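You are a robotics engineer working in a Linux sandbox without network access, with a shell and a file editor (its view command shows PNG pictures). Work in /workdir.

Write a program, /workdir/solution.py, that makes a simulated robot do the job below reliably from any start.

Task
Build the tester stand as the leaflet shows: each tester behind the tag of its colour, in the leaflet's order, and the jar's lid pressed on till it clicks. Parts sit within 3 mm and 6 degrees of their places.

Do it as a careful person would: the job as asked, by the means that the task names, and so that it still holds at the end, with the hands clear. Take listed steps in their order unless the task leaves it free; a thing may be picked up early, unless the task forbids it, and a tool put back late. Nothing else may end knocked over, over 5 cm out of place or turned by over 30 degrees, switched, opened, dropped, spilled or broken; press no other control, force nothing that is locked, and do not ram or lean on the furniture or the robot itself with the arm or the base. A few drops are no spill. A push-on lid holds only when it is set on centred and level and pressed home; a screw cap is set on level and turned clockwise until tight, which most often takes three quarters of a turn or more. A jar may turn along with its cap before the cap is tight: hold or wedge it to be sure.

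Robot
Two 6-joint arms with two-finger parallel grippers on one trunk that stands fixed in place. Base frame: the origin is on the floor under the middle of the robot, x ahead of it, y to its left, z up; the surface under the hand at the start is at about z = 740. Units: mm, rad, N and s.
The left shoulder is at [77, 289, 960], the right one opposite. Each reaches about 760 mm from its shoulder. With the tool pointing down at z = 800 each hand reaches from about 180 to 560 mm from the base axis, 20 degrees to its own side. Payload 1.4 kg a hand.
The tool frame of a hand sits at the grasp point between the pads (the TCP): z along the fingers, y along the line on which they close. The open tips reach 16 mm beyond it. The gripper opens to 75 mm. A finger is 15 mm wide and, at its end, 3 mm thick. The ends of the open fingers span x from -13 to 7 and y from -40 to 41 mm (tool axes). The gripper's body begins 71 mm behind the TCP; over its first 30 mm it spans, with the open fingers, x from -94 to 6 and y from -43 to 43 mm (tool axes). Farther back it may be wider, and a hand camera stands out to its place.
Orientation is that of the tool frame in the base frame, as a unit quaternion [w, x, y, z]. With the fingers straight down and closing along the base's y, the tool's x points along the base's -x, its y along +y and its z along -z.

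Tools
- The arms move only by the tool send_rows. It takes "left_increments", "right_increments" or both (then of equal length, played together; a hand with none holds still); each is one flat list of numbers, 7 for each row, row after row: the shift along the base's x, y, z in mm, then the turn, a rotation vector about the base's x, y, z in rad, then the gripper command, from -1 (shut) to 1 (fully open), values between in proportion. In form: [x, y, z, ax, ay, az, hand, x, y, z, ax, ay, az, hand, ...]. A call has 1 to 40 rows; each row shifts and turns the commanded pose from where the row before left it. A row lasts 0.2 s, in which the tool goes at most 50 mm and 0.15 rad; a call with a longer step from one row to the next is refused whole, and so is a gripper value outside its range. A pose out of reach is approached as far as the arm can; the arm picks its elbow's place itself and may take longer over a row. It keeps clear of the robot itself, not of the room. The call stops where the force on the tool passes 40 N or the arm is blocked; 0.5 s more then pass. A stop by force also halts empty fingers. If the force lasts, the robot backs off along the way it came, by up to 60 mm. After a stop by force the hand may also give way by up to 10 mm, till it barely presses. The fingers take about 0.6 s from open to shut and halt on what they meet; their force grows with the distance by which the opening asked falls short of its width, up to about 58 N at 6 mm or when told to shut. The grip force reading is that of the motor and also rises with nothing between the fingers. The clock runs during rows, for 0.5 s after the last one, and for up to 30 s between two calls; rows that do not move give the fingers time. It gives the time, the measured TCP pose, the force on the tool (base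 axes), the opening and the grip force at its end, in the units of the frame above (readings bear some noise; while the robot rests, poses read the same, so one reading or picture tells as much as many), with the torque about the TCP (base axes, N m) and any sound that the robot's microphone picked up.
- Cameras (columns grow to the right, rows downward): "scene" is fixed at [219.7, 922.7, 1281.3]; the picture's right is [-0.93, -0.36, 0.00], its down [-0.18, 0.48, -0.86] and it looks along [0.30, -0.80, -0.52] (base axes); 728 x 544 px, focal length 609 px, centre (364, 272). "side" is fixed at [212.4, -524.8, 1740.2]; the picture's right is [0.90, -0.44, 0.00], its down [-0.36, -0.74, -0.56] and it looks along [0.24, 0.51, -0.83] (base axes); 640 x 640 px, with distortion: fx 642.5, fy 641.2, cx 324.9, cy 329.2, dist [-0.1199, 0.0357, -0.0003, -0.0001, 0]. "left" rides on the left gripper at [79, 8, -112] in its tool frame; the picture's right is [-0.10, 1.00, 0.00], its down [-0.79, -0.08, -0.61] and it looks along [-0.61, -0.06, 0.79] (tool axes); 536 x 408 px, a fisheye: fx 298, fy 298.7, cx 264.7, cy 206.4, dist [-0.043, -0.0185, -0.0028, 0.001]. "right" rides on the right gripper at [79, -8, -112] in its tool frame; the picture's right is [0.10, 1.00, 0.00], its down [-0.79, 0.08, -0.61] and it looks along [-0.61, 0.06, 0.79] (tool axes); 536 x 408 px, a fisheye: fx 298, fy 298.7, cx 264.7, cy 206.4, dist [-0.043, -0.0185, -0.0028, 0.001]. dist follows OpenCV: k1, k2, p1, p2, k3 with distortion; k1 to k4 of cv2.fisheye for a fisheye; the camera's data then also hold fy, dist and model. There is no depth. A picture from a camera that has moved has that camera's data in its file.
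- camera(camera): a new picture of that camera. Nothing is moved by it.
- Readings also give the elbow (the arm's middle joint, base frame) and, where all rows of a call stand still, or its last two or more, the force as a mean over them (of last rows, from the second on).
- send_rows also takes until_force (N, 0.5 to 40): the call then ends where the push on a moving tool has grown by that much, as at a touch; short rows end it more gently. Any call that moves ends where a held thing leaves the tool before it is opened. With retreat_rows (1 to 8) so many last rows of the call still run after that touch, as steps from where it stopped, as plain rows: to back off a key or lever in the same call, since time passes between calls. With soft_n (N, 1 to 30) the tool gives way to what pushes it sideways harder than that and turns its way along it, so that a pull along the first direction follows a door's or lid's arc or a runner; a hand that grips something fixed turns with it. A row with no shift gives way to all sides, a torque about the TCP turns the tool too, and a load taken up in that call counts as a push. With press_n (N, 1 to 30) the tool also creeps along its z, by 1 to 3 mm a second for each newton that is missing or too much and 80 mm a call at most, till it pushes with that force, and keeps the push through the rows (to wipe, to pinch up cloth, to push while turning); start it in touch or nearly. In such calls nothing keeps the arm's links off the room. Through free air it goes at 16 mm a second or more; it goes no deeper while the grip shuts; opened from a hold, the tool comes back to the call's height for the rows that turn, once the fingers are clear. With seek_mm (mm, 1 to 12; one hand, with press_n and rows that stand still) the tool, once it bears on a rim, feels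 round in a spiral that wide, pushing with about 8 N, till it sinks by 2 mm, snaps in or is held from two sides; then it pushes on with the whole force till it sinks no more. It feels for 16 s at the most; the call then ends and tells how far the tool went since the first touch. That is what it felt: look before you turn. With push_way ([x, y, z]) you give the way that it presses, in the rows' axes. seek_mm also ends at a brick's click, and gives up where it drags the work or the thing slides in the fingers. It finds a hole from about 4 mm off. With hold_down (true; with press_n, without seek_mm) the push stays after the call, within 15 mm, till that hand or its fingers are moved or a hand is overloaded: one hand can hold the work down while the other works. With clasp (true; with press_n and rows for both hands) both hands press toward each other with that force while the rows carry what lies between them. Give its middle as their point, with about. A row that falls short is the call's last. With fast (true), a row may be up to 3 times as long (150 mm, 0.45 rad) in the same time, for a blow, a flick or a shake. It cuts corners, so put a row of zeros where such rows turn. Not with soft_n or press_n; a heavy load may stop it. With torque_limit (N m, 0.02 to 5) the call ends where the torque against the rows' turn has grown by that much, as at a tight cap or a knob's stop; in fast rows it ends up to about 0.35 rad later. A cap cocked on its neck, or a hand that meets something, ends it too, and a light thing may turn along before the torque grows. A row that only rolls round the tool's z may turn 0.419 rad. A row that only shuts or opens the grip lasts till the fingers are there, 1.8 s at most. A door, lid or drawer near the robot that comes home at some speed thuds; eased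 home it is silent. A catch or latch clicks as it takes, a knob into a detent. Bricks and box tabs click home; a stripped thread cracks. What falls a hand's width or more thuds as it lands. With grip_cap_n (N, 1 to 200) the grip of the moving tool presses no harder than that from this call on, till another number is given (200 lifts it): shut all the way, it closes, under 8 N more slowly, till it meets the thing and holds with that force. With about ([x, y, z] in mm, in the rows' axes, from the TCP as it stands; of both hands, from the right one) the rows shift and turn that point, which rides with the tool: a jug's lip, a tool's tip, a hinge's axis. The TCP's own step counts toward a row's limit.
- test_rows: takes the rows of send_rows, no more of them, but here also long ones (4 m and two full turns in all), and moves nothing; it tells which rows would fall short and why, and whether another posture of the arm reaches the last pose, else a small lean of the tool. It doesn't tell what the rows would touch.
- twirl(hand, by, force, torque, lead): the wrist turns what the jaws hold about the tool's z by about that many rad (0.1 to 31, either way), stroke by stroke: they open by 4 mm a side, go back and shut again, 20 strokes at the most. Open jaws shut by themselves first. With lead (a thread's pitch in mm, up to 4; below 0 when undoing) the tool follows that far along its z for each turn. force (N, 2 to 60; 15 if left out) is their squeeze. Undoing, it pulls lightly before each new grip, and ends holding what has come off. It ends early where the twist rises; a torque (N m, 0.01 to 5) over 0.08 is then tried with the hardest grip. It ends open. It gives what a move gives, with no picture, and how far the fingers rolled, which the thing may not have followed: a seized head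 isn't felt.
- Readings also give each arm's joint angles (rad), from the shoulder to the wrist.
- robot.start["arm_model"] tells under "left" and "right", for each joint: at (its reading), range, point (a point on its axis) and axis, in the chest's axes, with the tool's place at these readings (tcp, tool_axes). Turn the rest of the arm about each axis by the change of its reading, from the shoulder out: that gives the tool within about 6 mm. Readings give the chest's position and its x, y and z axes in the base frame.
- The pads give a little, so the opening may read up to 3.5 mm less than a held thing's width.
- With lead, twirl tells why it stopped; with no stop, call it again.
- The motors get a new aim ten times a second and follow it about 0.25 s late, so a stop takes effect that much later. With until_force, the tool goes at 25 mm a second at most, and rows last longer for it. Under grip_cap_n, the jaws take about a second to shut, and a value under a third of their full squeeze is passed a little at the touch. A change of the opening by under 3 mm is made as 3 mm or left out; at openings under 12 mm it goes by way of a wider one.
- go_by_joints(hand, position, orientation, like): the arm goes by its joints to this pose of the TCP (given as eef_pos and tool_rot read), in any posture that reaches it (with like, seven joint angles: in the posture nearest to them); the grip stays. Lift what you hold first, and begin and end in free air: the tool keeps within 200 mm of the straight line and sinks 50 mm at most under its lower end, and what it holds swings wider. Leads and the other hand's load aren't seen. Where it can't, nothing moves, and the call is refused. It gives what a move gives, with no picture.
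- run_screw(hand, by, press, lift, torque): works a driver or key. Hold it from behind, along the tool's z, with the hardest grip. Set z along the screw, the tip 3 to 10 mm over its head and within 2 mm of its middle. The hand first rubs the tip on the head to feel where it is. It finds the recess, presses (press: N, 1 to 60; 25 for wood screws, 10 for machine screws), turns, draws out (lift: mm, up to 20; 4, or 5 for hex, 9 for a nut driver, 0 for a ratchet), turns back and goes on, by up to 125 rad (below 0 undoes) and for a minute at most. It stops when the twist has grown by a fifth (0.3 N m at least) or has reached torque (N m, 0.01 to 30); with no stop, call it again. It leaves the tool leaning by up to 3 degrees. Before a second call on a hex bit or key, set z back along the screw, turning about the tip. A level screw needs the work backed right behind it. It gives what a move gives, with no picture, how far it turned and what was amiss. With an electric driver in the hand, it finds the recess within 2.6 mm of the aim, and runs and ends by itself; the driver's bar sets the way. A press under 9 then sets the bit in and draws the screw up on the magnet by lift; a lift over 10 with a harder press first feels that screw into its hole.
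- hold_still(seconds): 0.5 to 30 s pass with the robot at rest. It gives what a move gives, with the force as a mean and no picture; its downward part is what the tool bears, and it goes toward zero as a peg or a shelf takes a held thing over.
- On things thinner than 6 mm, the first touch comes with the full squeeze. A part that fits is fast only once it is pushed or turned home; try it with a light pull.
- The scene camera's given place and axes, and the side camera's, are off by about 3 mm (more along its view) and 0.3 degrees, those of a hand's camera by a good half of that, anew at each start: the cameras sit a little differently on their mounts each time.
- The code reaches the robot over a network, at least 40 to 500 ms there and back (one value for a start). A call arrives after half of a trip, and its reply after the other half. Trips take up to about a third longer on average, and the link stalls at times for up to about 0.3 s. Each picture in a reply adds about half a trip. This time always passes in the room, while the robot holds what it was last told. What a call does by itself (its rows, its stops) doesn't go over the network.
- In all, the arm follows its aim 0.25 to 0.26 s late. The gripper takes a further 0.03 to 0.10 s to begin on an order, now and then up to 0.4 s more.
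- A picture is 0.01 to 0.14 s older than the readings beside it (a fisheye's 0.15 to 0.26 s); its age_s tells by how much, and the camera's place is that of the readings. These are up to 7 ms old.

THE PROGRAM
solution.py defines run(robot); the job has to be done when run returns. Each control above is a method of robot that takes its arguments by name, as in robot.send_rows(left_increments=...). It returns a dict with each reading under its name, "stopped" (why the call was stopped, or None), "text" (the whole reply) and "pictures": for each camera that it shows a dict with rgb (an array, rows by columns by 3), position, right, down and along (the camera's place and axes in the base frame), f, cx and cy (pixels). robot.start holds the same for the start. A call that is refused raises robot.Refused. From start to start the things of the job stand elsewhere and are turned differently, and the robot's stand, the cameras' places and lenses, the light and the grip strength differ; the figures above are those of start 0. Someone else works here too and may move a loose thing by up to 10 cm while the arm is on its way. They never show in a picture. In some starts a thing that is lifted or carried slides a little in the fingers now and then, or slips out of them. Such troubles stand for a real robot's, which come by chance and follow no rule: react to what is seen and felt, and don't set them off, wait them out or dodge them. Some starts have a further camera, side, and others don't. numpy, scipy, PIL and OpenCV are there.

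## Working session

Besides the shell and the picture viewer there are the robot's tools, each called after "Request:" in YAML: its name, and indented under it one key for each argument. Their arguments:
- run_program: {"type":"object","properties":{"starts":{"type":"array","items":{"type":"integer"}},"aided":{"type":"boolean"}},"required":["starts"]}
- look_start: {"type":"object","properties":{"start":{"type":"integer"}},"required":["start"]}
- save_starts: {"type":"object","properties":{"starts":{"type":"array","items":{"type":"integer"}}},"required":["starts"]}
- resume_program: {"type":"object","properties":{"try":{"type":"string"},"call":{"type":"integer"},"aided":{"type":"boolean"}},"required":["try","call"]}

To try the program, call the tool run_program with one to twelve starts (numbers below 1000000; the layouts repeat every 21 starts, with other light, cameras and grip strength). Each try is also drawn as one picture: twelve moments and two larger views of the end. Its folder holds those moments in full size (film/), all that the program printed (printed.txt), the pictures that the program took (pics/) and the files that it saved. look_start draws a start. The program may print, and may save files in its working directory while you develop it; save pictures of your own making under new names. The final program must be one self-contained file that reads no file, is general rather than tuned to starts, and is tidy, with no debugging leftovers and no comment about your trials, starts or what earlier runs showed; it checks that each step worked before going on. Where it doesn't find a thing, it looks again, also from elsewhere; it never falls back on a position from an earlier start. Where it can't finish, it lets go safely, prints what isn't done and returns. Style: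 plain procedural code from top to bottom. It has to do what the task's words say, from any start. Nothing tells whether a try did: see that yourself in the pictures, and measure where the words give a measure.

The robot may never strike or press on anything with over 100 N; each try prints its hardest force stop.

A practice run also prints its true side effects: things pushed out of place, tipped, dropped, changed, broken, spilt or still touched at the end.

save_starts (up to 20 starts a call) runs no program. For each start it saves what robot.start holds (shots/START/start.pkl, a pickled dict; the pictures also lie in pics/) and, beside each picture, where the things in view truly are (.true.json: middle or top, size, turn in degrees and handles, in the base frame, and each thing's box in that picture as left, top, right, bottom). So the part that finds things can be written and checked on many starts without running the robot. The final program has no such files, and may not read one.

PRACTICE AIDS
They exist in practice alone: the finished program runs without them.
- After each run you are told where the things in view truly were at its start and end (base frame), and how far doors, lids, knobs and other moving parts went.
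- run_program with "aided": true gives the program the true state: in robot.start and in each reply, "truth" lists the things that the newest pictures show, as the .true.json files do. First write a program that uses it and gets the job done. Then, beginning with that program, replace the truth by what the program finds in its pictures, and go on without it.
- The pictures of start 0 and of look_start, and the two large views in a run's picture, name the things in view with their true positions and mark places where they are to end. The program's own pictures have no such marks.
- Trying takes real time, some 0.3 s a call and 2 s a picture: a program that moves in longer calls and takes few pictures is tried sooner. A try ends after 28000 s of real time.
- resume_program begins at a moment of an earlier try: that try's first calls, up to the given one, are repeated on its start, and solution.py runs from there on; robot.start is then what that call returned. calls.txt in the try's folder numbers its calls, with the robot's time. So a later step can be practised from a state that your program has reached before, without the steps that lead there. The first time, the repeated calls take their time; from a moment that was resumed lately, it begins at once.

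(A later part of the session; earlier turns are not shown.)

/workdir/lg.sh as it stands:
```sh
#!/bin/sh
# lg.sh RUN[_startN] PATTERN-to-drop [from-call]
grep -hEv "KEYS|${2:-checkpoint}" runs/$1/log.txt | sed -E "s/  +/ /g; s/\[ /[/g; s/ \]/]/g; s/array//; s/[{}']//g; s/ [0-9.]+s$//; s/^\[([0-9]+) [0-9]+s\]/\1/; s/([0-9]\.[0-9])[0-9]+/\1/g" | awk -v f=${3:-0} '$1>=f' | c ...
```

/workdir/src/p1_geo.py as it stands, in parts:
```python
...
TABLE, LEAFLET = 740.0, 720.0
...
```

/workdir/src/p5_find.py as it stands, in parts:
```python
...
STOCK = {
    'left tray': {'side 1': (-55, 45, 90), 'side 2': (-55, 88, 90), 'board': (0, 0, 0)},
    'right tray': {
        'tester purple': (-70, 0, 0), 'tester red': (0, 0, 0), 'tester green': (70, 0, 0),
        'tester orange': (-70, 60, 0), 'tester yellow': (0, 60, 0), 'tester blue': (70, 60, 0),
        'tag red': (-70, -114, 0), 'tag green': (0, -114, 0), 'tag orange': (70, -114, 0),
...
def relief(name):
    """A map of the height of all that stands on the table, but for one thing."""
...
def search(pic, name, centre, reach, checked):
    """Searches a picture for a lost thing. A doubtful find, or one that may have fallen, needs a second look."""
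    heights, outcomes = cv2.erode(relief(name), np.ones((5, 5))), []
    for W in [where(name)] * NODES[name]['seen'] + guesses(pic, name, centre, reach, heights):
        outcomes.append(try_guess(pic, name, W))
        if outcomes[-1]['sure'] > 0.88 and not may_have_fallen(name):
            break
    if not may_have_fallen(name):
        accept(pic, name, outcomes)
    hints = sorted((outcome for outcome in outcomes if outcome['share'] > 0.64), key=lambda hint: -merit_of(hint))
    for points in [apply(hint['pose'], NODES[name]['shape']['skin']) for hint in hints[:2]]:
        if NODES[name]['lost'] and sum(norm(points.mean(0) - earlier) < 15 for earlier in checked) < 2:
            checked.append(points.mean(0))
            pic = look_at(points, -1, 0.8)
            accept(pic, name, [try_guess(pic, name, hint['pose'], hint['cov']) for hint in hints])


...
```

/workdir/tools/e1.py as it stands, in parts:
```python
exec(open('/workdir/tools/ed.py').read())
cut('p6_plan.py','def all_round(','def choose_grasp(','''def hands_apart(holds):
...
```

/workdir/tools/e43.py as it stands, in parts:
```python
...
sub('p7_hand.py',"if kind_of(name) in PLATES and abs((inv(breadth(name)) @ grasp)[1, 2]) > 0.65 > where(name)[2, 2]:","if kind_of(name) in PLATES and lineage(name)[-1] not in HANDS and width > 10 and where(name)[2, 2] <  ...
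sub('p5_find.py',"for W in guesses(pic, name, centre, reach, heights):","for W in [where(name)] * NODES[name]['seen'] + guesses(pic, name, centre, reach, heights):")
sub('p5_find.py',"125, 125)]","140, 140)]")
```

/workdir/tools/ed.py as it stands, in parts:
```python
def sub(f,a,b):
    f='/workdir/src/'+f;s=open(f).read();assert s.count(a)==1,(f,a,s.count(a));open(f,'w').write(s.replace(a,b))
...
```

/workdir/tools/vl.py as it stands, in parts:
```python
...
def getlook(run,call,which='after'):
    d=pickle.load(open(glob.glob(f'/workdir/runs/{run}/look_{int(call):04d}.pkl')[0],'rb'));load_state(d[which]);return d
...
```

```bash
cd /workdir && cat src/p6_plan.py
```

```text
# ------------------------------------------------------- places and grasps

SLOT_FLOOR, WELL_FLOOR, TAG_FLOOR, TESTER_FLOOR = 8.0, 11.0, 7.0, 4.0


def build_order():
    """The leaflet's steps: the part, the hand, what it goes into and its place there."""
    jobs = [('side 1', 'left', 'plinth', shift(95, 28, SLOT_FLOOR)),
            ('side 2', 'left', 'plinth', shift(-95, 28, SLOT_FLOOR)),
            ('step 1', 'left', 'plinth', shift(0, -7, SLOT_FLOOR + 42)),
            ('step 2', 'left', 'plinth', shift(0, 43, SLOT_FLOOR + 76)),
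            ('board', 'left', 'plinth', shift(0, 78, SLOT_FLOOR + 127))]
    for kind, y, z in (('tag', -16.2, TAG_FLOOR), ('tester', 7, TESTER_FLOOR)):
        jobs += [(f'{kind} {colour}', 'right', f'step {2 - k // 3}', shift(58 * (k % 3 - 1), y, z))
                 for k, colour in enumerate(COLOURS)]
    return jobs + [('cup', 'left', 'plinth', shift(-84, -65, WELL_FLOOR)),
                   ('jar', 'right', 'plinth', shift(84, -65, WELL_FLOOR)),
                   ('lid', 'right', 'jar', shift(z=36))]


BASES = {name: base for name, _, base, _ in build_order()}
PLACES = {name: place for name, _, _, place in build_order()}
FRAME = ('side 1', 'side 2', 'step 1', 'step 2', 'board')
WIDTH = dict(side=20, step=48, board=4, tag=36, tester=18, cup=40, jar=40, lid=42)
PICK_ROOM, PLACE_ROOM = 15, 9


# How each kind of part enters its seat: the corner that leads, the tilt about
# x and y that puts it lowest, how far from the rim it is aimed, the depth.
ENTRY = dict(
    side=((4, 60), (-3, 6), (-3, -3.5), 20 - SLOT_FLOOR),
    step=((95, 0), (0, 3), (0, -1), 14),
    board=((0, -2), (8, 0), (0, 3.5), 28),
    tag=((18, 1.5), (-12, 5), (-3.5, -3.5), 16 - TAG_FLOOR),
    tester=((0, -12.4), (10, 0), (0, 4.5), 16 - TESTER_FLOOR),
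    cup=((20, 0), (0, 6), (-5, 0), 20 - WELL_FLOOR),
    jar=((0, 20), (-6, 0), (0, -5), 20 - WELL_FLOOR),
    lid=((0, 20), (-6, 0), (0, 4), 6))


def frame_lean():
    """By how much (rad) the sides lean along the plinth."""
    return np.mean([rotvec(NODES[name]['T'][:3, :3])[1] for name in FRAME[:2]])


def sway(name):
    """How far (mm) a part of the frame moves along the plinth as the sides lean by one rad."""
    return PLACES[name][2, 3] - SLOT_FLOOR if name in FRAME else 0.0


def frame_play(name):
    return 0.08 * sway(name)


def seat_of(name):
    """Where a part goes, with the things that carry it as they stand."""
    return where(BASES[name]) @ shift(x=sway(name) and sway(name) * frame_lean()) @ PLACES[name]


def entry_pose(name, height, tilted=1.0, inside=1.0):
    """The part on its way in, with its leading corner at a height over the seat's floor."""
    corner, tilt, inset, _ = ENTRY[kind_of(name)]
    return (seat_of(name) @ shift(*np.add(corner, np.multiply(inset, inside)), height)
            @ turn(*np.multiply(tilt, tilted)) @ shift(*np.negative(corner)))


def ideal_seat(name):
    return where(name) if name == 'plinth' else ideal_seat(BASES[name]) @ PLACES[name]


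def grasps(kind):
    """Tool poses in a part's frame, each with a cost."""
    if kind == 'side':
        return [(shift(0, 50, z) @ pointing(heading, tilt), abs(z - 108) / 10 + abs(tilt - 30) / 10)
                for heading in (0, 180) for z in (108, 122, 136) for tilt in range(20, 71, 10)]
    if kind == 'step':
        return [(turn(z=heading) @ shift(x, 0, z) @ pointing(0, tilt), (abs(x) + abs(tilt - 15) + z - 19) / 10)
                for heading in (0, 180) for x in (-20, 0) for z in (19, 22.5) for tilt in (-10, 0, 15, 25, 35)]
    if kind == 'board':
        return [(turn(z=heading) @ shift(x, 0, 48) @ pointing(0, tilt), abs(x) / 15 + abs(tilt - 10) / 10)
                for heading in (0, 180) for x in (0, 20, 40, 60) for tilt in (0, 4, 8, 13, 20)]
    if kind == 'tag':
        return [(shift(z=28) @ pointing(heading, tilt), abs(tilt - 20) / 10)
                for heading in (90, -90) for tilt in (0, 10, 20, 30, 40, 50)]
    height, best = dict(tester=(73.5, 25), cup=(48, 20), jar=(31, 15), lid=(18.5, 0))[kind]
    return [(shift(x=-2 - tilt / 10 if kind == 'lid' else -3, z=min(height, 81 - tilt / 4)) @ pointing(0, tilt),
             abs(tilt - best) / 10) for tilt in range(0, 61, 10)]


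# Where a part that lies flat is pinched: across and up in its face, the way
# across which the fingers close (0 is up) and the width. HALF is half its thickness.
PINCHES = dict(
    side=[(50, 100, 90, 20), (50, 125, 90, 20), (-35, 28, 0, 56)],
    step=[(x, 8, 0, 16) for x in (-45, 45)], board=[(x, 30, 0, 60) for x in (-60, 0, 60)],
    tag=[(0, 21, 90, 36), (0, 9, 90, 36), (-8, 15, 0, 30), (8, 15, 0, 30)],
    tester=[(0, 61, 90, 18), (0, 36, 90, 25), (0, 20, 90, 25)],
    cup=[(0, 38, 90, 38), (0, 26, 90, 38), (0, 14, 90, 38)], jar=[(0, 24, 90, 40), (0, 11, 90, 40)])
HALF = dict(side=4, step=24, board=2, tag=1.4, tester=12.4, cup=19, jar=20)
# Where a plate is held by its faces: across and up, and how the fingers are turned from pointing to its foot.
EDGES = dict(
    side=[(-46, 20, -90), (-46, 14, -135), (-20, 14, 180), (20, 14, 180), (46, 14, 135), (46, 30, 90), (46, 60, 90)],
    step=[(u, v, angle + tilt) for u in (-70, -45, 45, 70)
          for v, angle in ((19, 0), (-3, 180)) for tilt in (-25, 0, 25)],
    board=[(side * u, v, side * angle) for side in (-1, 1)
           for u, v, angle in ((98, 35, 90), (96, 48, 45), (96, 20, 135), (50, 12, 180), (0, 12, 180), (70, 48, 0))],
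    tag=[(side * u, v, side * angle) for side in (-1, 1)
         for u, v, angle in ((0, -5, 180), (8, -3, 135), (20, -3, 135), (22, 6, 90), (22, 24, 90), (8, 35, 0))])


def floor_grasps(name):
    """Grasps, with their widths, on a part that lies flat. The tips end just over the floor.

    A round part can also be taken from a little to one side.
    """
    kind, found, (x, y) = kind_of(name), [], where(name)[2, :2]
    top = np.degrees(np.arctan2(y, x)) * (kind in ROUND)
    faces = [(90, roll) for roll in (0, 14, -14, 28, -28)] if kind in ROUND else [(90, 0), (-90, 0)]
    for (u, v, way, width), (face, roll), flip, tilt in itertools.product(
            PINCHES.get(kind, []), faces, (0, 180), (-35, -20, 0, 20, 35, 45)):
        angles = np.radians([tilt, roll])
        depth = (HALF[kind] - 2.5 - abs(np.sin(angles)) @ (6, width / 2 + 8)) / np.cos(angles).prod()
        T = turn(z=top + roll) @ breadth(name) @ shift(u, 0, v) @ turn(x=face) @ pointing(way + flip, tilt)
        if depth > 1.5 or not roll:
            found.append((T @ shift(z=min(depth, 13.5) - 15.5), width))
    return found


def can_stand(name, grasp):
    """Whether a part can be set on its foot from a grasp."""
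    return kind_of(name) not in PLATES and gap(hand_balls('left', shift(z=TABLE) @ grasp, 50), []) > -2


def face_grasps(name):
    return [(breadth(name) @ shift(u, 0, v) @ turn(y=angle) @ pointing(flip, 0), 2 * HALF[kind_of(name)])
            for u, v, angle in EDGES.get(kind_of(name), []) for flip in (0, 180)]


def well_grasps():
    """Grasps on a step that has no room beside it: one finger, or both, go into its wells."""
    walls = [(0, -14, 0, 20), (0, 21, 0, 6), (-29, 7, 90, 36), (29, 7, 90, 36)]
    return [(shift(x, y, 9) @ pointing(heading + flip, tilt) @ shift(z=-15), width)
            for x, y, heading, width in walls for flip in (0, 180) for tilt in (10, 20, 30)]


def backed_off(T, mm):
    """A tool pose drawn back, half along the fingers and half upward, but not across them."""
    return T @ shift(*mm * unit((UP - T[:3, 2]) @ T[:3, :3] * (1, 0, 1)))


def merit(hand, T, opening, items):
    """How comfortably the hand reaches a pose: below zero, it does not."""
    heading = np.degrees(np.arctan2(-T[0, 1], T[1, 1]))
    off = abs(wrap(heading - bearing(hand, T[:3, 3])))
    if off > 125 or T[2, 2] > 0.3:
        return -100.0
    q, miss = solve(hand, T)
    if miss > 22:
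        return -30 - miss
    (back, back_miss), (lifted, lift_miss) = solve(hand, backed_off(T, 30), q), solve(hand, shift(z=25) @ T, q)
    free = min(slack(hand, posture) for posture in (q, back, lifted))
    balls = np.vstack([arm_balls(hand, *stage, False) for stage in ((back, opening), (q, opening), (q, opening - 8))])
    tips = (balls[:, :3] - T[:3, 3]) @ T[:3, 2] > -5
    room = min(gap(balls[~tips], items, 14) - 3, 3 * gap(balls[tips], items, 4))
    strain = 0.7 * miss + 0.1 * (back_miss + lift_miss) + 8 * max(0, 0.9 - back[2], 0.9 - q[2]) + off / 100
    return min(room, 60 * free, 10) + 2 * min(room, 0) - strain


def best_turn(hand, name, poses, grasp, opening):
    """The merit of holding a part at some poses with a grasp, and the turn that a round one gets for it."""
    kind, items, best = kind_of(name), obstacles(name), (-1000.0, 0.0)
    ahead = bearing(hand, poses[0][:3, 3]) - yaw_of(poses[0] @ grasp @ turn(y=180))
    for spin in ahead + np.arange(-120, 121, 12) if kind in ROUND and poses[0][2, 2] > 0.7 else [0.0]:
        worst = 100.0
        for W in poses:
            if worst > best[0]:
                worst = min(worst, merit(hand, W @ turn(z=spin) @ grasp, opening, items))
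        best = max(best, (worst, spin))
    return best


def picking(hand, name, W, grasp, width):
    return best_turn(hand, name, [W], grasp, width + PICK_ROOM)


def approach(hand, name, grasp, width):
    """The merit of a grasp on a part where it is, the spin for it, and how the tool is best set off from it.

    In a tight spot the tool keeps to one side, and a loose part comes to it as the fingers close.
    """
    options = []
    for side in (0, 1, -1):
        aside = shift(0, 4 * side, -2.5 * abs(side)) @ turn(x=6 * side)
        ease, spin = picking(hand, name, where(name), grasp @ aside, width)
        options.append((ease - 4 * abs(side), spin, aside))
        if NODES[name]['socket'] or not -70 < options[0][0] < -2:
            break
    return max(options, key=lambda option: option[0])


def placing(hand, name, grasp):
    poses = [seat_of(name), entry_pose(name, min(12, ENTRY[kind_of(name)][3]))]
    return best_turn(hand, name, poses, grasp, WIDTH[kind_of(name)] + PLACE_ROOM)


def onward_grasps(hand, name):
    """The grasps that suit a part's place, best first."""
    options = [(placing(hand, name, grasp)[0] - cost, grasp) for grasp, cost in grasps(kind_of(name))]
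    return [(grasp, WIDTH[kind_of(name)]) for _, grasp in sorted(options, key=lambda option: -option[0])[:3]]


def hands_apart(holds):
    """The room (mm) between the hands, open or shut, at their holds on a part."""
    return ball_gap(*(np.vstack([hand_balls(hand, grasp, width + room) for room in (0, PICK_ROOM)])
                      for hand, (grasp, width) in holds.items()))


def passing_room(giver, given, holds):
    return max((hands_apart({giver: given, other(giver): hold}) for hold in holds), default=-100.0)


def next_holds(name, giver, placer):
    """The holds by which a part can be taken over from a hand, on its way to a grasp for its place."""
    onward = onward_grasps(placer, name)
    if kind_of(name) in ROUND:
        return [(turn(z=spin) @ grasp, width) for grasp, width in onward for spin in range(0, 360, 45)]
    if giver != placer:
        return onward
    return [hold for hold in face_grasps(name)
            if can_stand(name, hold[0]) or passing_room(other(placer), hold, onward) > 4]


def choose_grasp(hand, name, daring):
    """The merit and the way of the best grasp for both picking and placing a part; daring shuffles the choice."""
    options = []
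    for grasp, cost in grasps(kind_of(name)):
        at_pick, spin, aside = approach(hand, name, grasp, WIDTH[kind_of(name)])
        at_place = placing(hand, name, grasp)[0] if at_pick > -30 else -50
        score = min(at_pick, at_place) + 0.2 * max(at_pick, at_place) - cost + daring * RNG.normal()
        options.append((score, min(at_pick, at_place), hand, turn(z=spin) @ grasp, aside, WIDTH[kind_of(name)]))
    return max(options, key=lambda option: option[0])[1:]


def choose_rescue(placer, name, daring):
    """The hand and the hold that are best for just lifting a part from where it lies.

    A leaning plate allows a deeper hold. One from which the part cannot be stood up must leave room for the other hand.
    """
    kind, options, takers = kind_of(name), [], {hand: next_holds(name, hand, placer) for hand in HANDS}
    holds = [(grasp, WIDTH[kind], cost) for grasp, cost in grasps(kind)]
    if where(name)[2, 2] < 0.9:
        holds += [(grasp, width, 0) for grasp, width in floor_grasps(name) + face_grasps(name)]
        holds += [(grasp @ shift(z=6), width, -5) for grasp, width in floor_grasps(name) if kind in PLATES]
    elif kind == 'step':
        holds += [(grasp, width, 4 * (width != 20)) for grasp, width in well_grasps()]
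    for hand, (grasp, width, cost) in itertools.product(HANDS, holds):
        ease, spin, aside = approach(hand, name, grasp, width)
        if ease < -30:
            continue
        score = ease - cost - 3 * (where(name) @ grasp)[2, 2] + daring * RNG.normal()
        score += 3 if can_stand(name, grasp) else 2 * min(0, passing_room(hand, (grasp, width), takers[hand]) - 9)
        options.append((score, hand, turn(z=spin) @ grasp, aside, width))
    if not options:
        NODES[name]['lost'] = True
        raise Trouble(f'the {name} lies out of reach')
    log('rescue', round(max(option[0] for option in options), 1))
    return max(options, key=lambda option: option[0])[1:]


def room_map(name, height):
    """A map of how far (mm) the table is clear, up to its edge, of all that is higher than a height."""
    free = np.zeros((640, 500), np.uint8)
    free[10:-10, 60:358] = relief(name)[10:-10, 60:358] < height + 1.5
    return 2 * (cv2.distanceTransform(free, cv2.DIST_L2, 5) - cv2.distanceTransform(1 - free, cv2.DIST_L2, 5))


def free_places(hand, name):
    """Poses on the table or a tray that are clear of all else, the handiest for a hand first."""
    field, heights = room_map(name, TABLE + TRAY_FLOOR), relief(name)
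    yaws, places = (0,) if kind_of(name) in ROUND else range(-180, 180, 15), []
    for angle, r, yaw in itertools.product(range(-75, 76, 5), range(240, 481, 20), yaws):
        W = shift(*ARM[hand]['base'][:2]) @ turn(z=angle) @ shift(x=r) @ turn(z=yaw)
        points = apply(W, NODES[name]['shape']['skin'])
        room = min(map_values(field, points).min(), points[:, 0].min() - 200, 45)
        if room > 12:
            W[2, 3] = map_values(heights, W[:2, 3])
            places.append((room - abs(r - 380) / 10 - norm(W[:2, 3] - where(name)[:2, 3]) / 30, W))
    return [W for _, W in sorted(places, key=lambda place: -place[0])]


def choose_place(holder, hand, name):
    """Where a held part can be stood so that a hand can take it on to its place."""
    onward, best = onward_grasps(hand, name), (-20.0, None)
    for W in free_places(hand, name)[:40 if kind_of(name) in ROUND else 600]:
        ease = picking(holder, name, W, inv(NODES[name]['T']), ARM[holder]['hold'])[0]
        if ease > best[0]:
            ease = min(ease, max(picking(hand, name, W, *hold)[0] for hold in onward))
            best = max(best, (ease, W), key=lambda option: option[0])
        if best[0] > 4:
            break
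    if best[1] is None:
        raise Trouble(f'there is no room to set the {name} down')
    return best[1]


def meeting_merit(name, W, holds):
    """How well both hands, the giver first, reach their holds on a part at a pose in the air."""
    items, clouds = obstacles(), []
    worst = gap(np.insert(apply(W, NODES[name]['shape']['skin']), 3, 1.0, axis=1), items) - 35
    for hand, (grasp, width) in holds.items():
        T, opening = W @ grasp, width + PICK_ROOM
        worst = min(worst, merit(hand, T, opening, items + [(NODES[name]['shape'], W)] * len(clouds)))
        if worst < -10:
            return worst
        clouds.append([arm_balls(hand, solve(hand, backed_off(T, mm))[0], opening, False) for mm in (0, 20, 55)])
        worst = min(worst, gap(clouds[-1][0], items) - 30)
    return min(worst, *(2 * ball_gap(a, b) - 8 for a, b in itertools.product(*clouds)))


def meeting(name, giver, given, taken):
    """The merit of the best pose in the air for passing a part from one hold to another, and that pose."""
    holds, handy = {giver: given, other(giver): taken}, 0
    if hands_apart(holds) < 4:
        return -100.0, None
    turns = Rotation.random(3000, random_state=RNG).as_matrix()
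    for hand, (grasp, _) in holds.items():
        inward = -1 if hand == 'left' else 1
        handy += turns @ grasp[:3, 2] @ (0.4, 0.6 * inward, -0.7) + turns @ grasp[:3, 1] @ (-0.2 * inward, 0.25, 0)
    poses = [pose(RNG.uniform((310, -120, 900), (430, 160, 1060)), R) @ shift(*-taken[0][:3, 3])
             for R in turns[np.argsort(-handy)[:30]]]
    return max(((meeting_merit(name, W, holds), W) for W in poses), key=lambda option: option[0])


def next_hand_over(hand, name):
    """The pose and the hold for passing a part on, and whether with that a hand has a grasp for its place.

    Where no hold leads straight on, any hold by the part's faces will do.
    """
    giver, onward = holder_of(name), onward_grasps(hand, name)
    for holds, straight in ((next_holds(name, giver, hand), True), (face_grasps(name), False)):
        options = [(-100.0, None, None)]
        for hold in holds:
            ease, W = meeting(name, giver, (inv(NODES[name]['T']), ARM[giver]['hold']), hold)
            if straight and giver == hand and ease > -6 and not can_stand(name, hold[0]):
                ease = min(ease, meeting(name, other(hand), hold, onward[0])[0] - 2)
            options.append((ease, W, hold))
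        ease, W, hold = max(options, key=lambda option: option[0])
        log('meeting', [round(option[0]) for option in options])
        if ease > -6:
            return W, hold, straight and giver != hand
    raise Trouble(f'the hands cannot pass the {name} between them')
```

```bash
cd /workdir && cat tools/ed.py && python - <<'E'
exec(open('/workdir/tools/ed.py').read())
sub('p5_find.py',"""    heights, outcomes = cv2.erode(relief(name), np.ones((5, 5))), []
""","""    heights, outcomes = cv2.erode(relief(name), np.ones((5, 5))), []
    if name in ('plinth', *STOCK):
        heights[:] = TABLE
""")
E
grep -n "lid" src/p2_model.py; cat dev/xd.py; for s in 45 48 49; do echo == $s; n=$(grep -n "lid" runs/059_start$s/log.txt | grep -m1 -E "DROP|dropped" | sed -E 's/.*\[([0-9]+) .*/\1/'); ./lg.sh 059_start$s "checkpoint|watch|guess|inhand|look" $n | head -40; done
```

```text
def sub(f,a,b):
    f='/workdir/src/'+f;s=open(f).read();assert s.count(a)==1,(f,a,s.count(a));open(f,'w').write(s.replace(a,b))
def cut(f,a,b,new):
    f='/workdir/src/'+f;s=open(f).read();i=s.index(a);j=s.index(b,i) if b else len(s);open(f,'w').write(s[:i]+new+s[j:])
4:# A shape is a list of convex solids with points along their edges. A thing's
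11:    brass=(150, 130, 30), dark=(55, 40, 15), lid=(50, 56, 53), glass=(135, 146, 143), beans=(45, 35, 27),
43:    solid = box(xs, ys, (z - 1, z + 0.02) if z else (-0.02, 1), paint)
44:    solid['edges'] = [(a, b) for a, b in solid['edges'] if abs(a[2] - z) + abs(b[2] - z) < 0.1]
45:    return solid
57:def skin(solid):
58:    """A few points on a solid, for telling whether it hits something."""
59:    if 'cylinder' in solid:
60:        x, y, low, high, r = solid['cylinder']
63:    return np.vstack([solid['corners']] + [np.linspace(a, b, 2 + int(norm(b - a) / 14))[1:-1]
64:                                           for a, b in solid['edges']])
67:def shape(solids):
69:    for solid in solids:
70:        for a, b in solid.get('edges', []):
74:        if 'cylinder' in solid:
75:            x, y, low, high, r = solid['cylinder']
78:            lines += [((x, y, z) + r * ring, np.cross(UP, ring), 0) for z in solid['rims']]
79:            if solid['outline']:
83:    corners = np.vstack([solid['corners'] for solid in solids])
85:        solids=solids, low=corners.min(0), high=corners.max(0),
86:        skin=np.vstack([skin(solid) for solid in solids]),
93:def plinth_solids():
94:    solids = [box(span(115), span(95), (0, 20), 'stone')]
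96:        solids += [patch(span(4.25, 95 * side), span(60.25, 28), 20, 'slot'),
98:    return solids + [patch(span(16.3, 36 * (k % 3 - 1)), span(8.9, -54 - 21 * (k // 3)), 20, colour)
102:def step_solids():
103:    solids = [box(span(108), span(24), (0, 16), 'wood')]
104:    solids += [patch(span(4.35, x), span(10.3), z, 'hole') for x in (-95, 95) for z in (0, 16)]
106:        solids += [disc(x, 7, 16, 12.9, 'hole'), patch(span(18.4, x), span(1.8, -16), 16, 'hole')]
107:    return solids
110:def side_solids():
113:    solids = [box(span(4), ys, zs, 'white') for ys, zs in blocks]
116:        solids.append(hull([(x, y + sign * w, z + h) for x in span(4) for sign in (-1, 1)
118:    return solids
121:def tester_solids(colour):
128:def tray_solids(x, front, back, rails):
139:def finger_solids(side):
147:SHAPES = {name: shape(solids) for name, solids in {
148:    'plinth': plinth_solids(),
149:    'step': step_solids(),
150:    'side': side_solids(),
158:    'lid': [cylinder(0, 0, (0, 13.2), 20.8, 'lid')],
159:    'left tray': tray_solids(129.5, -172, 107.3, [(span(120), span(9.3), 27.4)]
161:    'right tray': tray_solids(128.3, -183, 94, [(span(105), span(18.2, y), 18) for y in (0, 60.5)]
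165:    **{'tester ' + c: tester_solids(c) for c in COLOURS},
166:    'finger +': finger_solids(1),
167:    'finger -': finger_solids(-1),
173:def crossing(solid, eye, rays):
174:    """Where rays enter and leave a solid, and the normal at the entry."""
175:    if 'planes' in solid:
176:        normals = solid['planes'][:, :3]
178:        t = -(normals @ eye + solid['planes'][:, 3]) / np.where(abs(rate) < 1e-9, 1e-9, rate)
181:    x, y, low, high, r = solid['cylinder']
208:        for solid in form['solids'] if len(near) else []:
209:            enter, leave, normal = crossing(solid, origin, local[near])
210:            met = (enter < leave) & (enter > 0) & (enter < depth[near]) & (origin[2] > 0 or not solid.get('clear'))
211:            dim = SIDE_LIGHT.get(solid['paint'], 0.56)
213:            light += GLOSS.get(solid['paint'], 0) * (1 + (normal[met] * local[near[met]]).sum(1)) ** 5
215:            colour[near[met]] = light[:, None] * PAINT[solid['paint']]
216:            if solid.get('floor'):
217:                (x, y, _, top, r), (deep, paint), down = solid['cylinder'], solid['floor'], local[near[met]]
223:def distance(solid, points):
224:    """About how far points lie outside a solid."""
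225:    if 'planes' in solid:
226:        beyond = points @ solid['planes'][:, :3].T + solid['planes'][:, 3]
228:        x, y, low, high, r = solid['cylinder']
_build2=build
def build(hand,name):
    try:_build2(hand,name)
    except Trouble as e:
        log('GAVE UP',name,e);print('GAVE UP',name,e)
        if name in FRAME or name=='jar' or held('left') or held('right'):raise
        NODES[name]['seen']=False
def inspect():[(watch(h,apply(where('plinth'),list(itertools.product((-84,0,84),(-40,45),(40,100)))),stay=0),look(h)) for h in HANDS]
_run2=run
def run(robot):
    g=np.random.default_rng(int(abs(sum(robot.start['left_eef_pos']))*1000)+int(robot.start['pictures']['left']['rgb'].sum()))
    names=['tag '+g.choice(COLOURS),'tester '+g.choice(COLOURS),*g.choice(['cup','jar','lid'],2,replace=False)]
    if g.random()<0.35:names.append(g.choice(FRAME))
    DROP.update({str(n):[g.uniform(0.15,0.95)] for n in names});log('PLAN',DROP)
    _run2(robot)
== 45
739 DROP AT lid [458. 6. 818.]
740 TROUBLE DROPPED lid
857 REFOUND lid True [596. 543. 764.] 46.0 -26.0 None
857 ease -627.6
857 TROUBLE the lid lies out of reach
863 REFOUND lid True [599. 550. 760.] 46.0 -26.0 None
863 ease -634.6
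863 TROUBLE the lid lies out of reach
869 REFOUND lid True [554. 539. 764.] 49.0 30.0 None
869 ease -452.7
869 rescue -70.2
870 PICK left lid [-8. 0. 18.5] 60.0 42 4.0
880 over lid -0.6
885 shut [-0.1 -3.5 -0.3 -0.4 -2.1 0.3] 0.0
887 TROUBLE the fingers missed the lid
887 ease -459.9
887 rescue -72.2
887 PICK left lid [-8. 0. 18.5] 60.0 42 4.0
896 over lid 0.8
902 shut [-0.0 -0.2 -1.1 -0.5 -2.5 0.1] 0.0
904 TROUBLE the fingers missed the lid
904 ease -459.6
904 rescue -80.7
904 PICK left lid [-8. 0. 18.5] 60.0 42 4.0
913 over lid 1.4
918 shut [-0.2 -1.6 -1.8 -0.3 -1.5 0.1] 0.0
920 TROUBLE the fingers missed the lid
920 ease -453.8
920 rescue -78.3
920 PICK left lid [-8. 0. 18.5] 60.0 42 4.0
929 over lid 0.7
935 shut [-3.9 1.5 -4.9 -0.9 -3.3 -0.2] 0.0
937 TROUBLE the fingers missed the lid
937 ease -459.3
937 rescue -82.8
937 PICK left lid [-8. 0. 18.5] 60.0 42 4.0
946 over lid -0.4
952 shut [-0.0 -1.1 -0.2 -0.5 -3. 0.1] 0.0
954 TROUBLE the fingers missed the lid
954 ease -461.1
== 48
757 DROP AT lid [437. 8. 830.]
758 TROUBLE DROPPED lid
833 REFOUND lid True [626. -45. 747.] 1.0 10.0 None
833 ease 9.2
833 PICK right lid [-5.8 -1.5 18.5] 40.0 42 0.0
838 over lid -0.3
841 shut [-5.3 -0.4 -1.5 -0.2 -0.7 0.1] 41.8
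850 aimed [0.1 0.1 0.7 0.0 0.0 -0.1]
851 pressed [1.0 4.5 5.8 0.9 -0. -0.1] 6.2
852 press 10 [-0.1 1.6 4.9 0.2 -0.4 0.3] [1.7, 0.6, 8.8]
853 !! stopped in row 11 (right hand): the arm was blocked; the commanded pose is now the measured one []
853 press 18 [2.4 10.6 10.8 2.7 -0.3 -0.1] [1.1, 0.1, -0.6]
854 !! stopped in row 10 (right hand): the arm was blocked; the commanded pose is now the measured one []
854 press 26 [1.4 6.1 8.4 1.9 -0.5 0.0] [-0.9, -0.3, 0.2]
855 !! stopped in row 8 (right hand): the arm was blocked; the commanded pose is now the measured one []
855 press 33 [3.8 10.8 11.9 2.8 -0.7 0.0] [-0.3, -1.0, 1.4]
865 aimed [-0. -12.9 -6.3 -3.0 0.0 0.1]
875 aimed [-1.0 -11.0 -4.1 -2.7 0.2 -0.0]
877 TROUBLE the lid does not go in
878 SET DOWN right [351.0 -55.6 740. 0. 0. 40.]
887 PICK right lid [-3.8 -0.9 18.5] 20.0 42 0.0
895 over lid -0.5
899 shut [11.4 0.3 -4.0 0.0 3.0 -0.0] 57.1
901 TROUBLE the fingers missed the lid
901 ease 8.6
901 PICK right lid [-4.8 -1.2 18.5] 30.0 42 0.0
908 over lid 0.5
912 shut [11.6 0.1 -6.2 -0.1 3.3 0.0] 57.1
914 TROUBLE the fingers missed the lid
914 ease 9.1
914 PICK right lid [-4.8 -1.2 18.5] 30.0 42 0.0
921 over lid 0.4
925 shut [12.4 -0.2 -6.0 0.1 3.3 0.1] 57.1
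927 TROUBLE the fingers missed the lid
927 ease 9.7
927 PICK right lid [-5.8 -1.4 18.5] 40.0 42 0.0
934 over lid -0.5
935 !! stopped in row 4 (right hand): the force on the tool passed its limit at 40 N (the readings are from after the stop); the commanded pose is now
938 shut [-8.5 1.8 -0.9 -0.2 -1.7 0.5] 57.2
940 TROUBLE the fingers missed the lid
== 49
948 DROP AT lid [442. -109. 818.]
949 TROUBLE DROPPED lid
967 REFOUND lid True [480. -139. 747.] 17.0 -30.0 None
967 ease 7.4
967 PICK right lid [-2.5 1.5 18.5] 10.0 42 0.0
974 over lid 0.4
977 shut [0.3 -2.2 0.7 0.7 0.2 -0.1] 41.3
988 aimed [-0.3 -0.7 0.3 -0.1 0.0 -0.0]
989 pressed [1.7 -7.2 12.1 -1.3 -0.1 -0.3] 12.6
990 press 10 [-0.4 -7.6 11.7 -1.7 -0.1 -0.0] [-0.8, -0.7, 12.7]
991 press 18 [0.6 -10.1 10.5 -2.1 0.0 -0.3] [-0.9, -1.3, 15.7]
992 press 26 [-1.2 -14.3 7.7 -2.9 0.1 -0.1] [-0.5, -2.8, 25.0]
993 press 33 [-1.4 -18.5 2.2 -4.1 0.2 -0.2] [-0.7, -1.9, 33.1]
1003 aimed [1.0 0.9 0.9 0.3 0.0 -0.1]
1004 pressed [2.1 -5.3 13.0 -0.7 -0.6 -0.2] 13.4
1005 press 10 [0.9 -6.8 12.3 -1.5 -0.5 0.0] [-2.7, -2.0, 9.6]
1006 press 18 [1.7 -8.8 10.5 -1.8 -0.5 -0.2] [-1.3, -1.3, 18.9]
1007 press 26 [-0.2 -10.4 6.7 -2.6 -0.2 0.0] [-0.4, 0.3, 26.5]
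1008 press 33 [-0.5 -9.2 0. -1.6 0.0 -0.1] [0.7, 0.7, 26.5]
1018 aimed [0.7 0.8 -0.3 0. -0.0 0.2]
1019 pressed [1.2 0.6 5.8 0.3 -0.0 -0.1] 6.0
1020 press 10 [-0.6 0.9 5.7 0.1 0.0 -0.0] [-0.9, -0.2, 9.6]
1021 press 18 [0.5 0.1 4.9 0.0 0.2 0.0] [1.3, 1.1, 17.3]
1022 press 26 [-2.4 -1.5 2.7 -0.2 0.4 -0.0] [0.7, 0.6, 26.5]
1023 press 33 [-1.5 -3.5 -1.9 -0.9 0.7 -0.2] [-1.5, 0.2, 32.5]
1025 TROUBLE the lid does not go in
1026 SET DOWN right [315.9 -254.7 740. 0. 0. 10.]
1034 PICK right lid [-2.8 0.9 18.5] 10.0 42 0.0
1042 over lid 0.2
1045 shut [2.1 0.2 0.6 -0.1 0.3 -0.0] 42.4
1057 aimed [0.2 -0.4 -0.7 -0.0 0.2 -0.0]
1058 pressed [0.7 1.8 6.1 0.5 -0.0 0.0] 6.3
1059 press 10 [-0.3 1.8 5.4 0.1 0.0 0.0] [-0.7, -1.0, 10.6]
1060 press 18 [-0.1 1.2 4.8 0.5 0.1 -0.0] [1.8, 1.4, 16.5]
1061 press 26 [-0.6 -0.1 3.0 -0.2 0.4 -0.0] [-0.8, -0.1, 26.3]
1062 press 33 [-1.5 -2.8 -0.8 -0.5 0.3 -0.0] [1.4, 0.3, 30.0]
1072 aimed [0.0 0.3 0.5 0.1 0.0 0.]
1073 pressed [1.2 1.6 5.9 0.5 -0.1 -0.1] 6.1
1074 press 10 [-0.4 1.5 5.3 0.1 -0.1 0.1] [0.0, -0.4, 9.8]
1075 press 18 [1.1 0.4 4.8 0.2 0.2 -0.2] [1.4, 1.0, 17.1]
```

```bash
cd /workdir && sed -n 1,170p src/p2_model.py | sed -n '8,60p;118,170p'; cat tools/vl.py; ls runs/059_start49 | grep -E "look_09[5-7]"; ls runs/059_start48 | grep -E "look_08[2-4]"
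```

```text
    table=(128, 160, 135), wall=(165, 178, 165), stone=(185, 165, 147), well=(142, 120, 105),
    slot=(70, 57, 48), wood=(132, 96, 56), hole=(54, 40, 20), white=(205, 220, 206),
    board=(42, 44, 44), tray=(83, 93, 91), rail=(106, 121, 117), gold=(165, 140, 35),
    brass=(150, 130, 30), dark=(55, 40, 15), lid=(50, 56, 53), glass=(135, 146, 143), beans=(45, 35, 27),
    paper=(165, 170, 162), finger=(45, 50, 45), red=(181, 52, 58), orange=(215, 120, 42),
    yellow=(206, 194, 38), green=(46, 148, 66), blue=(48, 102, 200), purple=(118, 68, 175))
PAINT.update({c + ' scent': np.dot((0.55, 0.25), (PAINT[c], PAINT['glass'])) for c in COLOURS})
PAINT.update({c + ' text': np.dot((0.65, 0.35), (PAINT[c], PAINT['board' if c == 'yellow' else 'white']))
              for c in COLOURS})
SIDE_LIGHT = dict(glass=0.9, finger=1.0, paper=1.0, white=0.75, board=0.82, wood=0.64, gold=0.68)
GLOSS = dict(board=2.5)


def hull(corners, paint, edges=True):
    corners = np.array(corners, float)
    body = ConvexHull(corners)
    planes = np.unique(body.equations.round(6) + 0.0, axis=0)
    corners = corners[body.vertices]
    on = abs(corners @ planes[:, :3].T + planes[:, 3]) < 1e-3
    pairs = [(corners[i], corners[j]) for i in range(len(corners)) for j in range(i)
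             if edges and (on[i] & on[j]).sum() >= 2]
    return dict(planes=planes, corners=corners, paint=paint, edges=pairs)


def box(xs, ys, zs, paint, edges=True):
    return hull(list(itertools.product(xs, ys, zs)), paint, edges)


def cylinder(x, y, zs, r, paint, rims=None, outline=True):
    return dict(cylinder=(x, y, *zs, r), corners=[(x - r, y - r, zs[0]), (x + r, y + r, zs[1])],
                paint=paint, rims=zs if rims is None else rims, outline=outline)


def patch(xs, ys, z, paint):
    """A mark on a top face at the height z, or on the foot."""
    solid = box(xs, ys, (z - 1, z + 0.02) if z else (-0.02, 1), paint)
    solid['edges'] = [(a, b) for a, b in solid['edges'] if abs(a[2] - z) + abs(b[2] - z) < 0.1]
    return solid


def disc(x, y, z, r, paint, floor=None):
    """The mouth of a round hole; floor is the depth and the paint of its bottom."""
    return dict(cylinder(x, y, (z - 1, z + 0.02), r, paint, [z], False), floor=floor)


def span(half, middle=0.0):
    return middle - half, middle + half


def skin(solid):
    """A few points on a solid, for telling whether it hits something."""
    if 'cylinder' in solid:
        x, y, low, high, r = solid['cylinder']
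    return solids


def tester_solids(colour):
    """The glass foot is clear to an eye that is below it."""
    glass = [dict(cylinder(0, 0, zs, 12, 'glass', [], False), clear=not zs[0]) for zs in ((0, 0.3), (42, 47))]
    return glass + [cylinder(0, 0, (6.5, 18), 10.1, colour + ' scent', [6.5]),
                    cylinder(0, 0, (18, 42), 12.4, colour, [18]), cylinder(0, 0, (50, 72), 8.6, 'gold')]


def tray_solids(x, front, back, rails):
    rim = [((-x, 3 - x), (front, back)), ((x - 3, x), (front, back)),
           (span(x - 3), (front, front + 3)), (span(x - 3), (back - 3, back))]
    return ([box(span(x - 3), (front + 3, back - 3), (0, 6), 'tray', False)]
            + [box(xs, ys, (0, 9), 'tray') for xs, ys in rim]
            + [box(xs, ys, (6, top), 'rail') for xs, ys, top in rails])


FINGER = np.array([(-50, 4.4, 23.3, -67.5), (-12, 0.3, 7.5, -27), (15, 0, 2.6, -5.8)])


def finger_solids(side):
    """FINGER lists levels: the tool's z, inner face, outer face and back edge."""
    rings = [[(x, side * y, z) for x in (6.5, back) for y in (inner, outer)]
             for z, inner, outer, back in FINGER]
    return [hull(rings[0] + rings[1], 'finger'), hull(rings[1] + rings[2], 'finger'),
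            box((-94, 7), (side * 3.3, side * 24), (-70, -50), 'finger', False)]


SHAPES = {name: shape(solids) for name, solids in {
    'plinth': plinth_solids(),
    'step': step_solids(),
    'side': side_solids(),
    'board': [box(span(111), span(2), (10, 60), 'board')]
             + [box(xs, span(2), (0, 10), 'board') for xs in ((-111, -99.4), span(90.6), (99.4, 111))],
    'cup': [cylinder(0, 0, (0, 49), 18.7, 'brass', [0]), cylinder(0, 0, (49, 50), 19.6, 'brass', [50], False),
            disc(0, 0, 50, 17.4, 'dark'),
            cylinder(0, 0, (50, 80), 11, 'paper', [], False)],
    'jar': [cylinder(0, 0, (2, 32), 20, 'glass', [2]), cylinder(0, 0, (32, 42), 18.3, 'glass', [42]),
            disc(0, 0, 42, 16.3, 'glass', (12, 'beans'))],
    'lid': [cylinder(0, 0, (0, 13.2), 20.8, 'lid')],
    'left tray': tray_solids(129.5, -172, 107.3, [(span(120), span(9.3), 27.4)]
                             + [((-123, 13), span(11, y), 19.6) for y in (45, 88)]),
    'right tray': tray_solids(128.3, -183, 94, [(span(105), span(18.2, y), 18) for y in (0, 60.5)]
                              + [(span(105), span(8, y), 16) for y in (-114, -154)]),
    **{'tag ' + c: [box(span(17.8), span(1.4), (0.15, 29.85), c),
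                    box(span(13), span(1.42), (18, 22), c + ' text', False)] for c in COLOURS},
    **{'tester ' + c: tester_solids(c) for c in COLOURS},
    'finger +': finger_solids(1),
    'finger -': finger_solids(-1),
    'palm': [box((-90, 8), span(44), (-88, -62), 'finger', False),
             cylinder(-45, 0, (-280, -88), 36, 'finger', [], False)],
}.items()}
# vl.py RUN call[:name[:zoom]] ...  -> viz/v.png ; raw crop beside overlay crop
exec(open('/workdir/tools/lib.py').read())
def getlook(run,call,which='after'):
    d=pickle.load(open(glob.glob(f'/workdir/runs/{run}/look_{int(call):04d}.pkl')[0],'rb'));load_state(d[which]);return d
def crop(pic,name,size=int(os.environ.get("S",420)),zoom=None,names=None):
    C=where(pic['node']);f=NODES[name]['shape'];px=project(pic,apply(inv(C)@where(name),f['skin']));c=(px.min(0)+px.max(0))/2
    w=zoom or max(50,(px.max(0)-px.min(0)).max()*1.5);k=size/w;o=c-w/2
    M=np.array([[k,0,-k*o[0]],[0,k,-k*o[1]]]);raw=cv2.warpAffine(pic['rgb'][...,::-1],M,(size,size),flags=cv2.INTER_CUBIC)
    raw=(255*(raw/255.)**.8).astype(np.uint8);im=raw.copy()
    s=edge_samples(pic,names or things(),scenery(),2);d,q=find_edges(pic,s,2)
    for u,dd,qq in zip(s['pixel'],d,q):cv2.circle(im,tuple(np.round((u-o)*k*16).astype(int)),16,(0,255,0) if qq>0 and abs(dd)<1 else (0,0,255),-1,cv2.LINE_AA,4)
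    if pic.get('model')=='fisheye':raw,im=raw[::-1,::-1],im[::-1,::-1]
    return np.ascontiguousarray(np.vstack([raw,im]))
if __name__=='__main__':
    ims=[]
    for a in sys.argv[2:]:
        a=a.split(':');d=getlook(sys.argv[1],a[0]);name=(a[1] if len(a)>1 and a[1] else d['wanted'][0]).replace('_',' ')
        im=crop(dict(d['pic']),name,zoom=float(a[2]) if len(a)>2 else None);cv2.putText(im,a[0],(4,16),0,.55,(255,255,255));ims.append(im)
    cv2.imwrite('/workdir/viz/v.png',np.hstack(ims))
look_0953.pkl
look_0954.pkl
look_0956.pkl
look_0958.pkl
look_0959.pkl
look_0961.pkl
look_0963.pkl
look_0965.pkl
look_0967.pkl
look_0969.pkl
look_0972.pkl
look_0976.pkl
look_0820.pkl
look_0822.pkl
look_0824.pkl
look_0826.pkl
look_0828.pkl
look_0830.pkl
look_0833.pkl
look_0835.pkl
look_0838.pkl
look_0840.pkl
look_0846.pkl
look_0848.pkl
look_0849.pkl
```

```bash
cd /workdir && export Q=1; S=300 python tools/vl.py 059_start49 0972:lid 0976:lid && cp viz/v.png viz/a.png; S=300 python tools/vl.py 059_start48 0835:lid 0838:lid && cp viz/v.png viz/b.png;  S=300 python tools/vl.py 059_start45 0857:lid && cp viz/v.png viz/c.png; ./lg.sh 059_start43 "watch|guess|inhand" | grep -E "lid" | head -20; python -c "
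import cv2,numpy as np
cv2.imwrite('viz/v.png',np.hstack([cv2.imread('viz/%s.png'%c) for c in 'abc']))"
```

```text
0 PLAN tag red: [0.8], tester green: [0.8], lid: [0.4], cup: [0.5], board: [0.2]
10 FOUND pl -- | le -- | ri -- | st -- | st -- | cup l [107, 84] | jar r [-41, -63] | lid r [40, -64]
1009 PICK right lid [-5.9 -0.9 18.5] 40.0 42 0.0
1011 look right right tray: 0.7, left tray: 0.9, plinth: 0.8, lid: 0.9
1014 look right right tray: 0.7, left tray: 0.9, lid: 0.9
1015 over lid -0.0
1017 look right right tray: 0.8, left tray: 0.9, lid: 0.8
1022 DROP AT lid [505. -148. 814.]
1023 == checkpoint lid dropped call 1023
1023 TROUBLE DROPPED lid
1029 REFOUND lid True [499. -151. 752.] 0.0 91.0 None
1029 == checkpoint lid refound call 1029
1029 PICK right lid [-1.2 3.8 18.5] 20.0 42 0.0
1031 look right right tray: 0.8, plinth: 0.7, left tray: 0.9, lid: 0.9
1034 look right right tray: 0.8, plinth: 0.7, left tray: 0.9, lid: 0.9
1035 over lid -0.2
1037 look right right tray: 0.8, plinth: 0.7, left tray: 0.9, lid: 0.9
1043 look right plinth: 0.7, right tray: 0.5, lid: 0.9
1045 look right plinth: 0.8, right tray: 0.5, lid: 0.9
1046 look left plinth: 0.8, right tray: 0.8, left tray: 0.9, lid: 0.9
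```

View /workdir/viz/v.png

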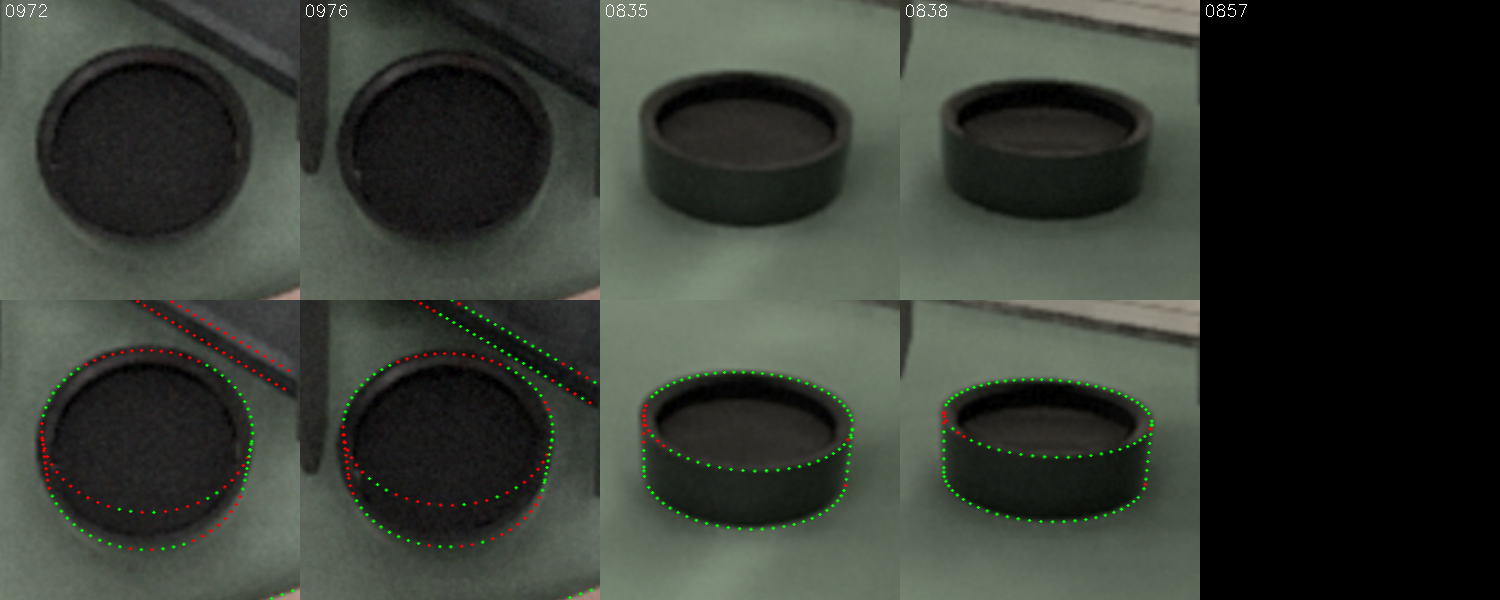

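```bash
cd /workdir && ls runs/059_start45 | grep -v -E "^look|^ck" ; ls runs/059_start45/film; ./lg.sh 059_start45 "watch|inhand|guess" 739 | head -12; ls runs/059_start45/pics | awk -F_ '$1>738 && $1<770' | grep png | tr '\n' ' '
```

```text
calls.txt
film
film.png
log.txt
pics
printed.txt
sends.pkl
solution.py
00_0s.png
01_50s.png
02_153s.png
03_253s.png
04_500s.png
05_770s.png
06_1019s.png
07_1222s.png
08_1632s.png
09_1920s.png
10_2377s.png
11_2568s.png
739 DROP AT lid [458. 6. 818.]
740 == checkpoint lid dropped call 740
740 TROUBLE DROPPED lid
743 look left plinth: 0.6, right tray: 0.7
746 look right plinth: 0.8, right tray: 0.7, left tray: 0.8
747 look scene plinth: 0.7, left tray: 0.9, right tray: 0.9
749 look right right tray: 0.7, plinth: 0.8
751 look right plinth: 0.7, right tray: 0.7
752 look side plinth: 0.7, left tray: 0.8, right tray: 0.8
754 look right plinth: 0.8, right tray: 0.8, left tray: 0.8
756 look right plinth: 0.8, right tray: 0.7, left tray: 0.9
758 look left plinth: 0.8, right tray: 0.7
742_right.png 753_left.png 756_right.png 758_right.png 761_right.png 766_right.png 
```

```bash
cd /workdir && export Q=1; python - <<'E'
exec(open('/workdir/tools/vl.py').read().split("if __name__")[0])
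ims=[getlook('059_start45',c)['pic']['rgb'][...,::-1] for c in (743,746,747,752)]
ims=[cv2.resize(i,(600,456)) for i in ims]
cv2.imwrite('viz/v.png',np.vstack([np.hstack([ims[0][::-1,::-1],ims[1][::-1,::-1]]),np.hstack(ims[2:])]))
E
```

```text
(no output)
```

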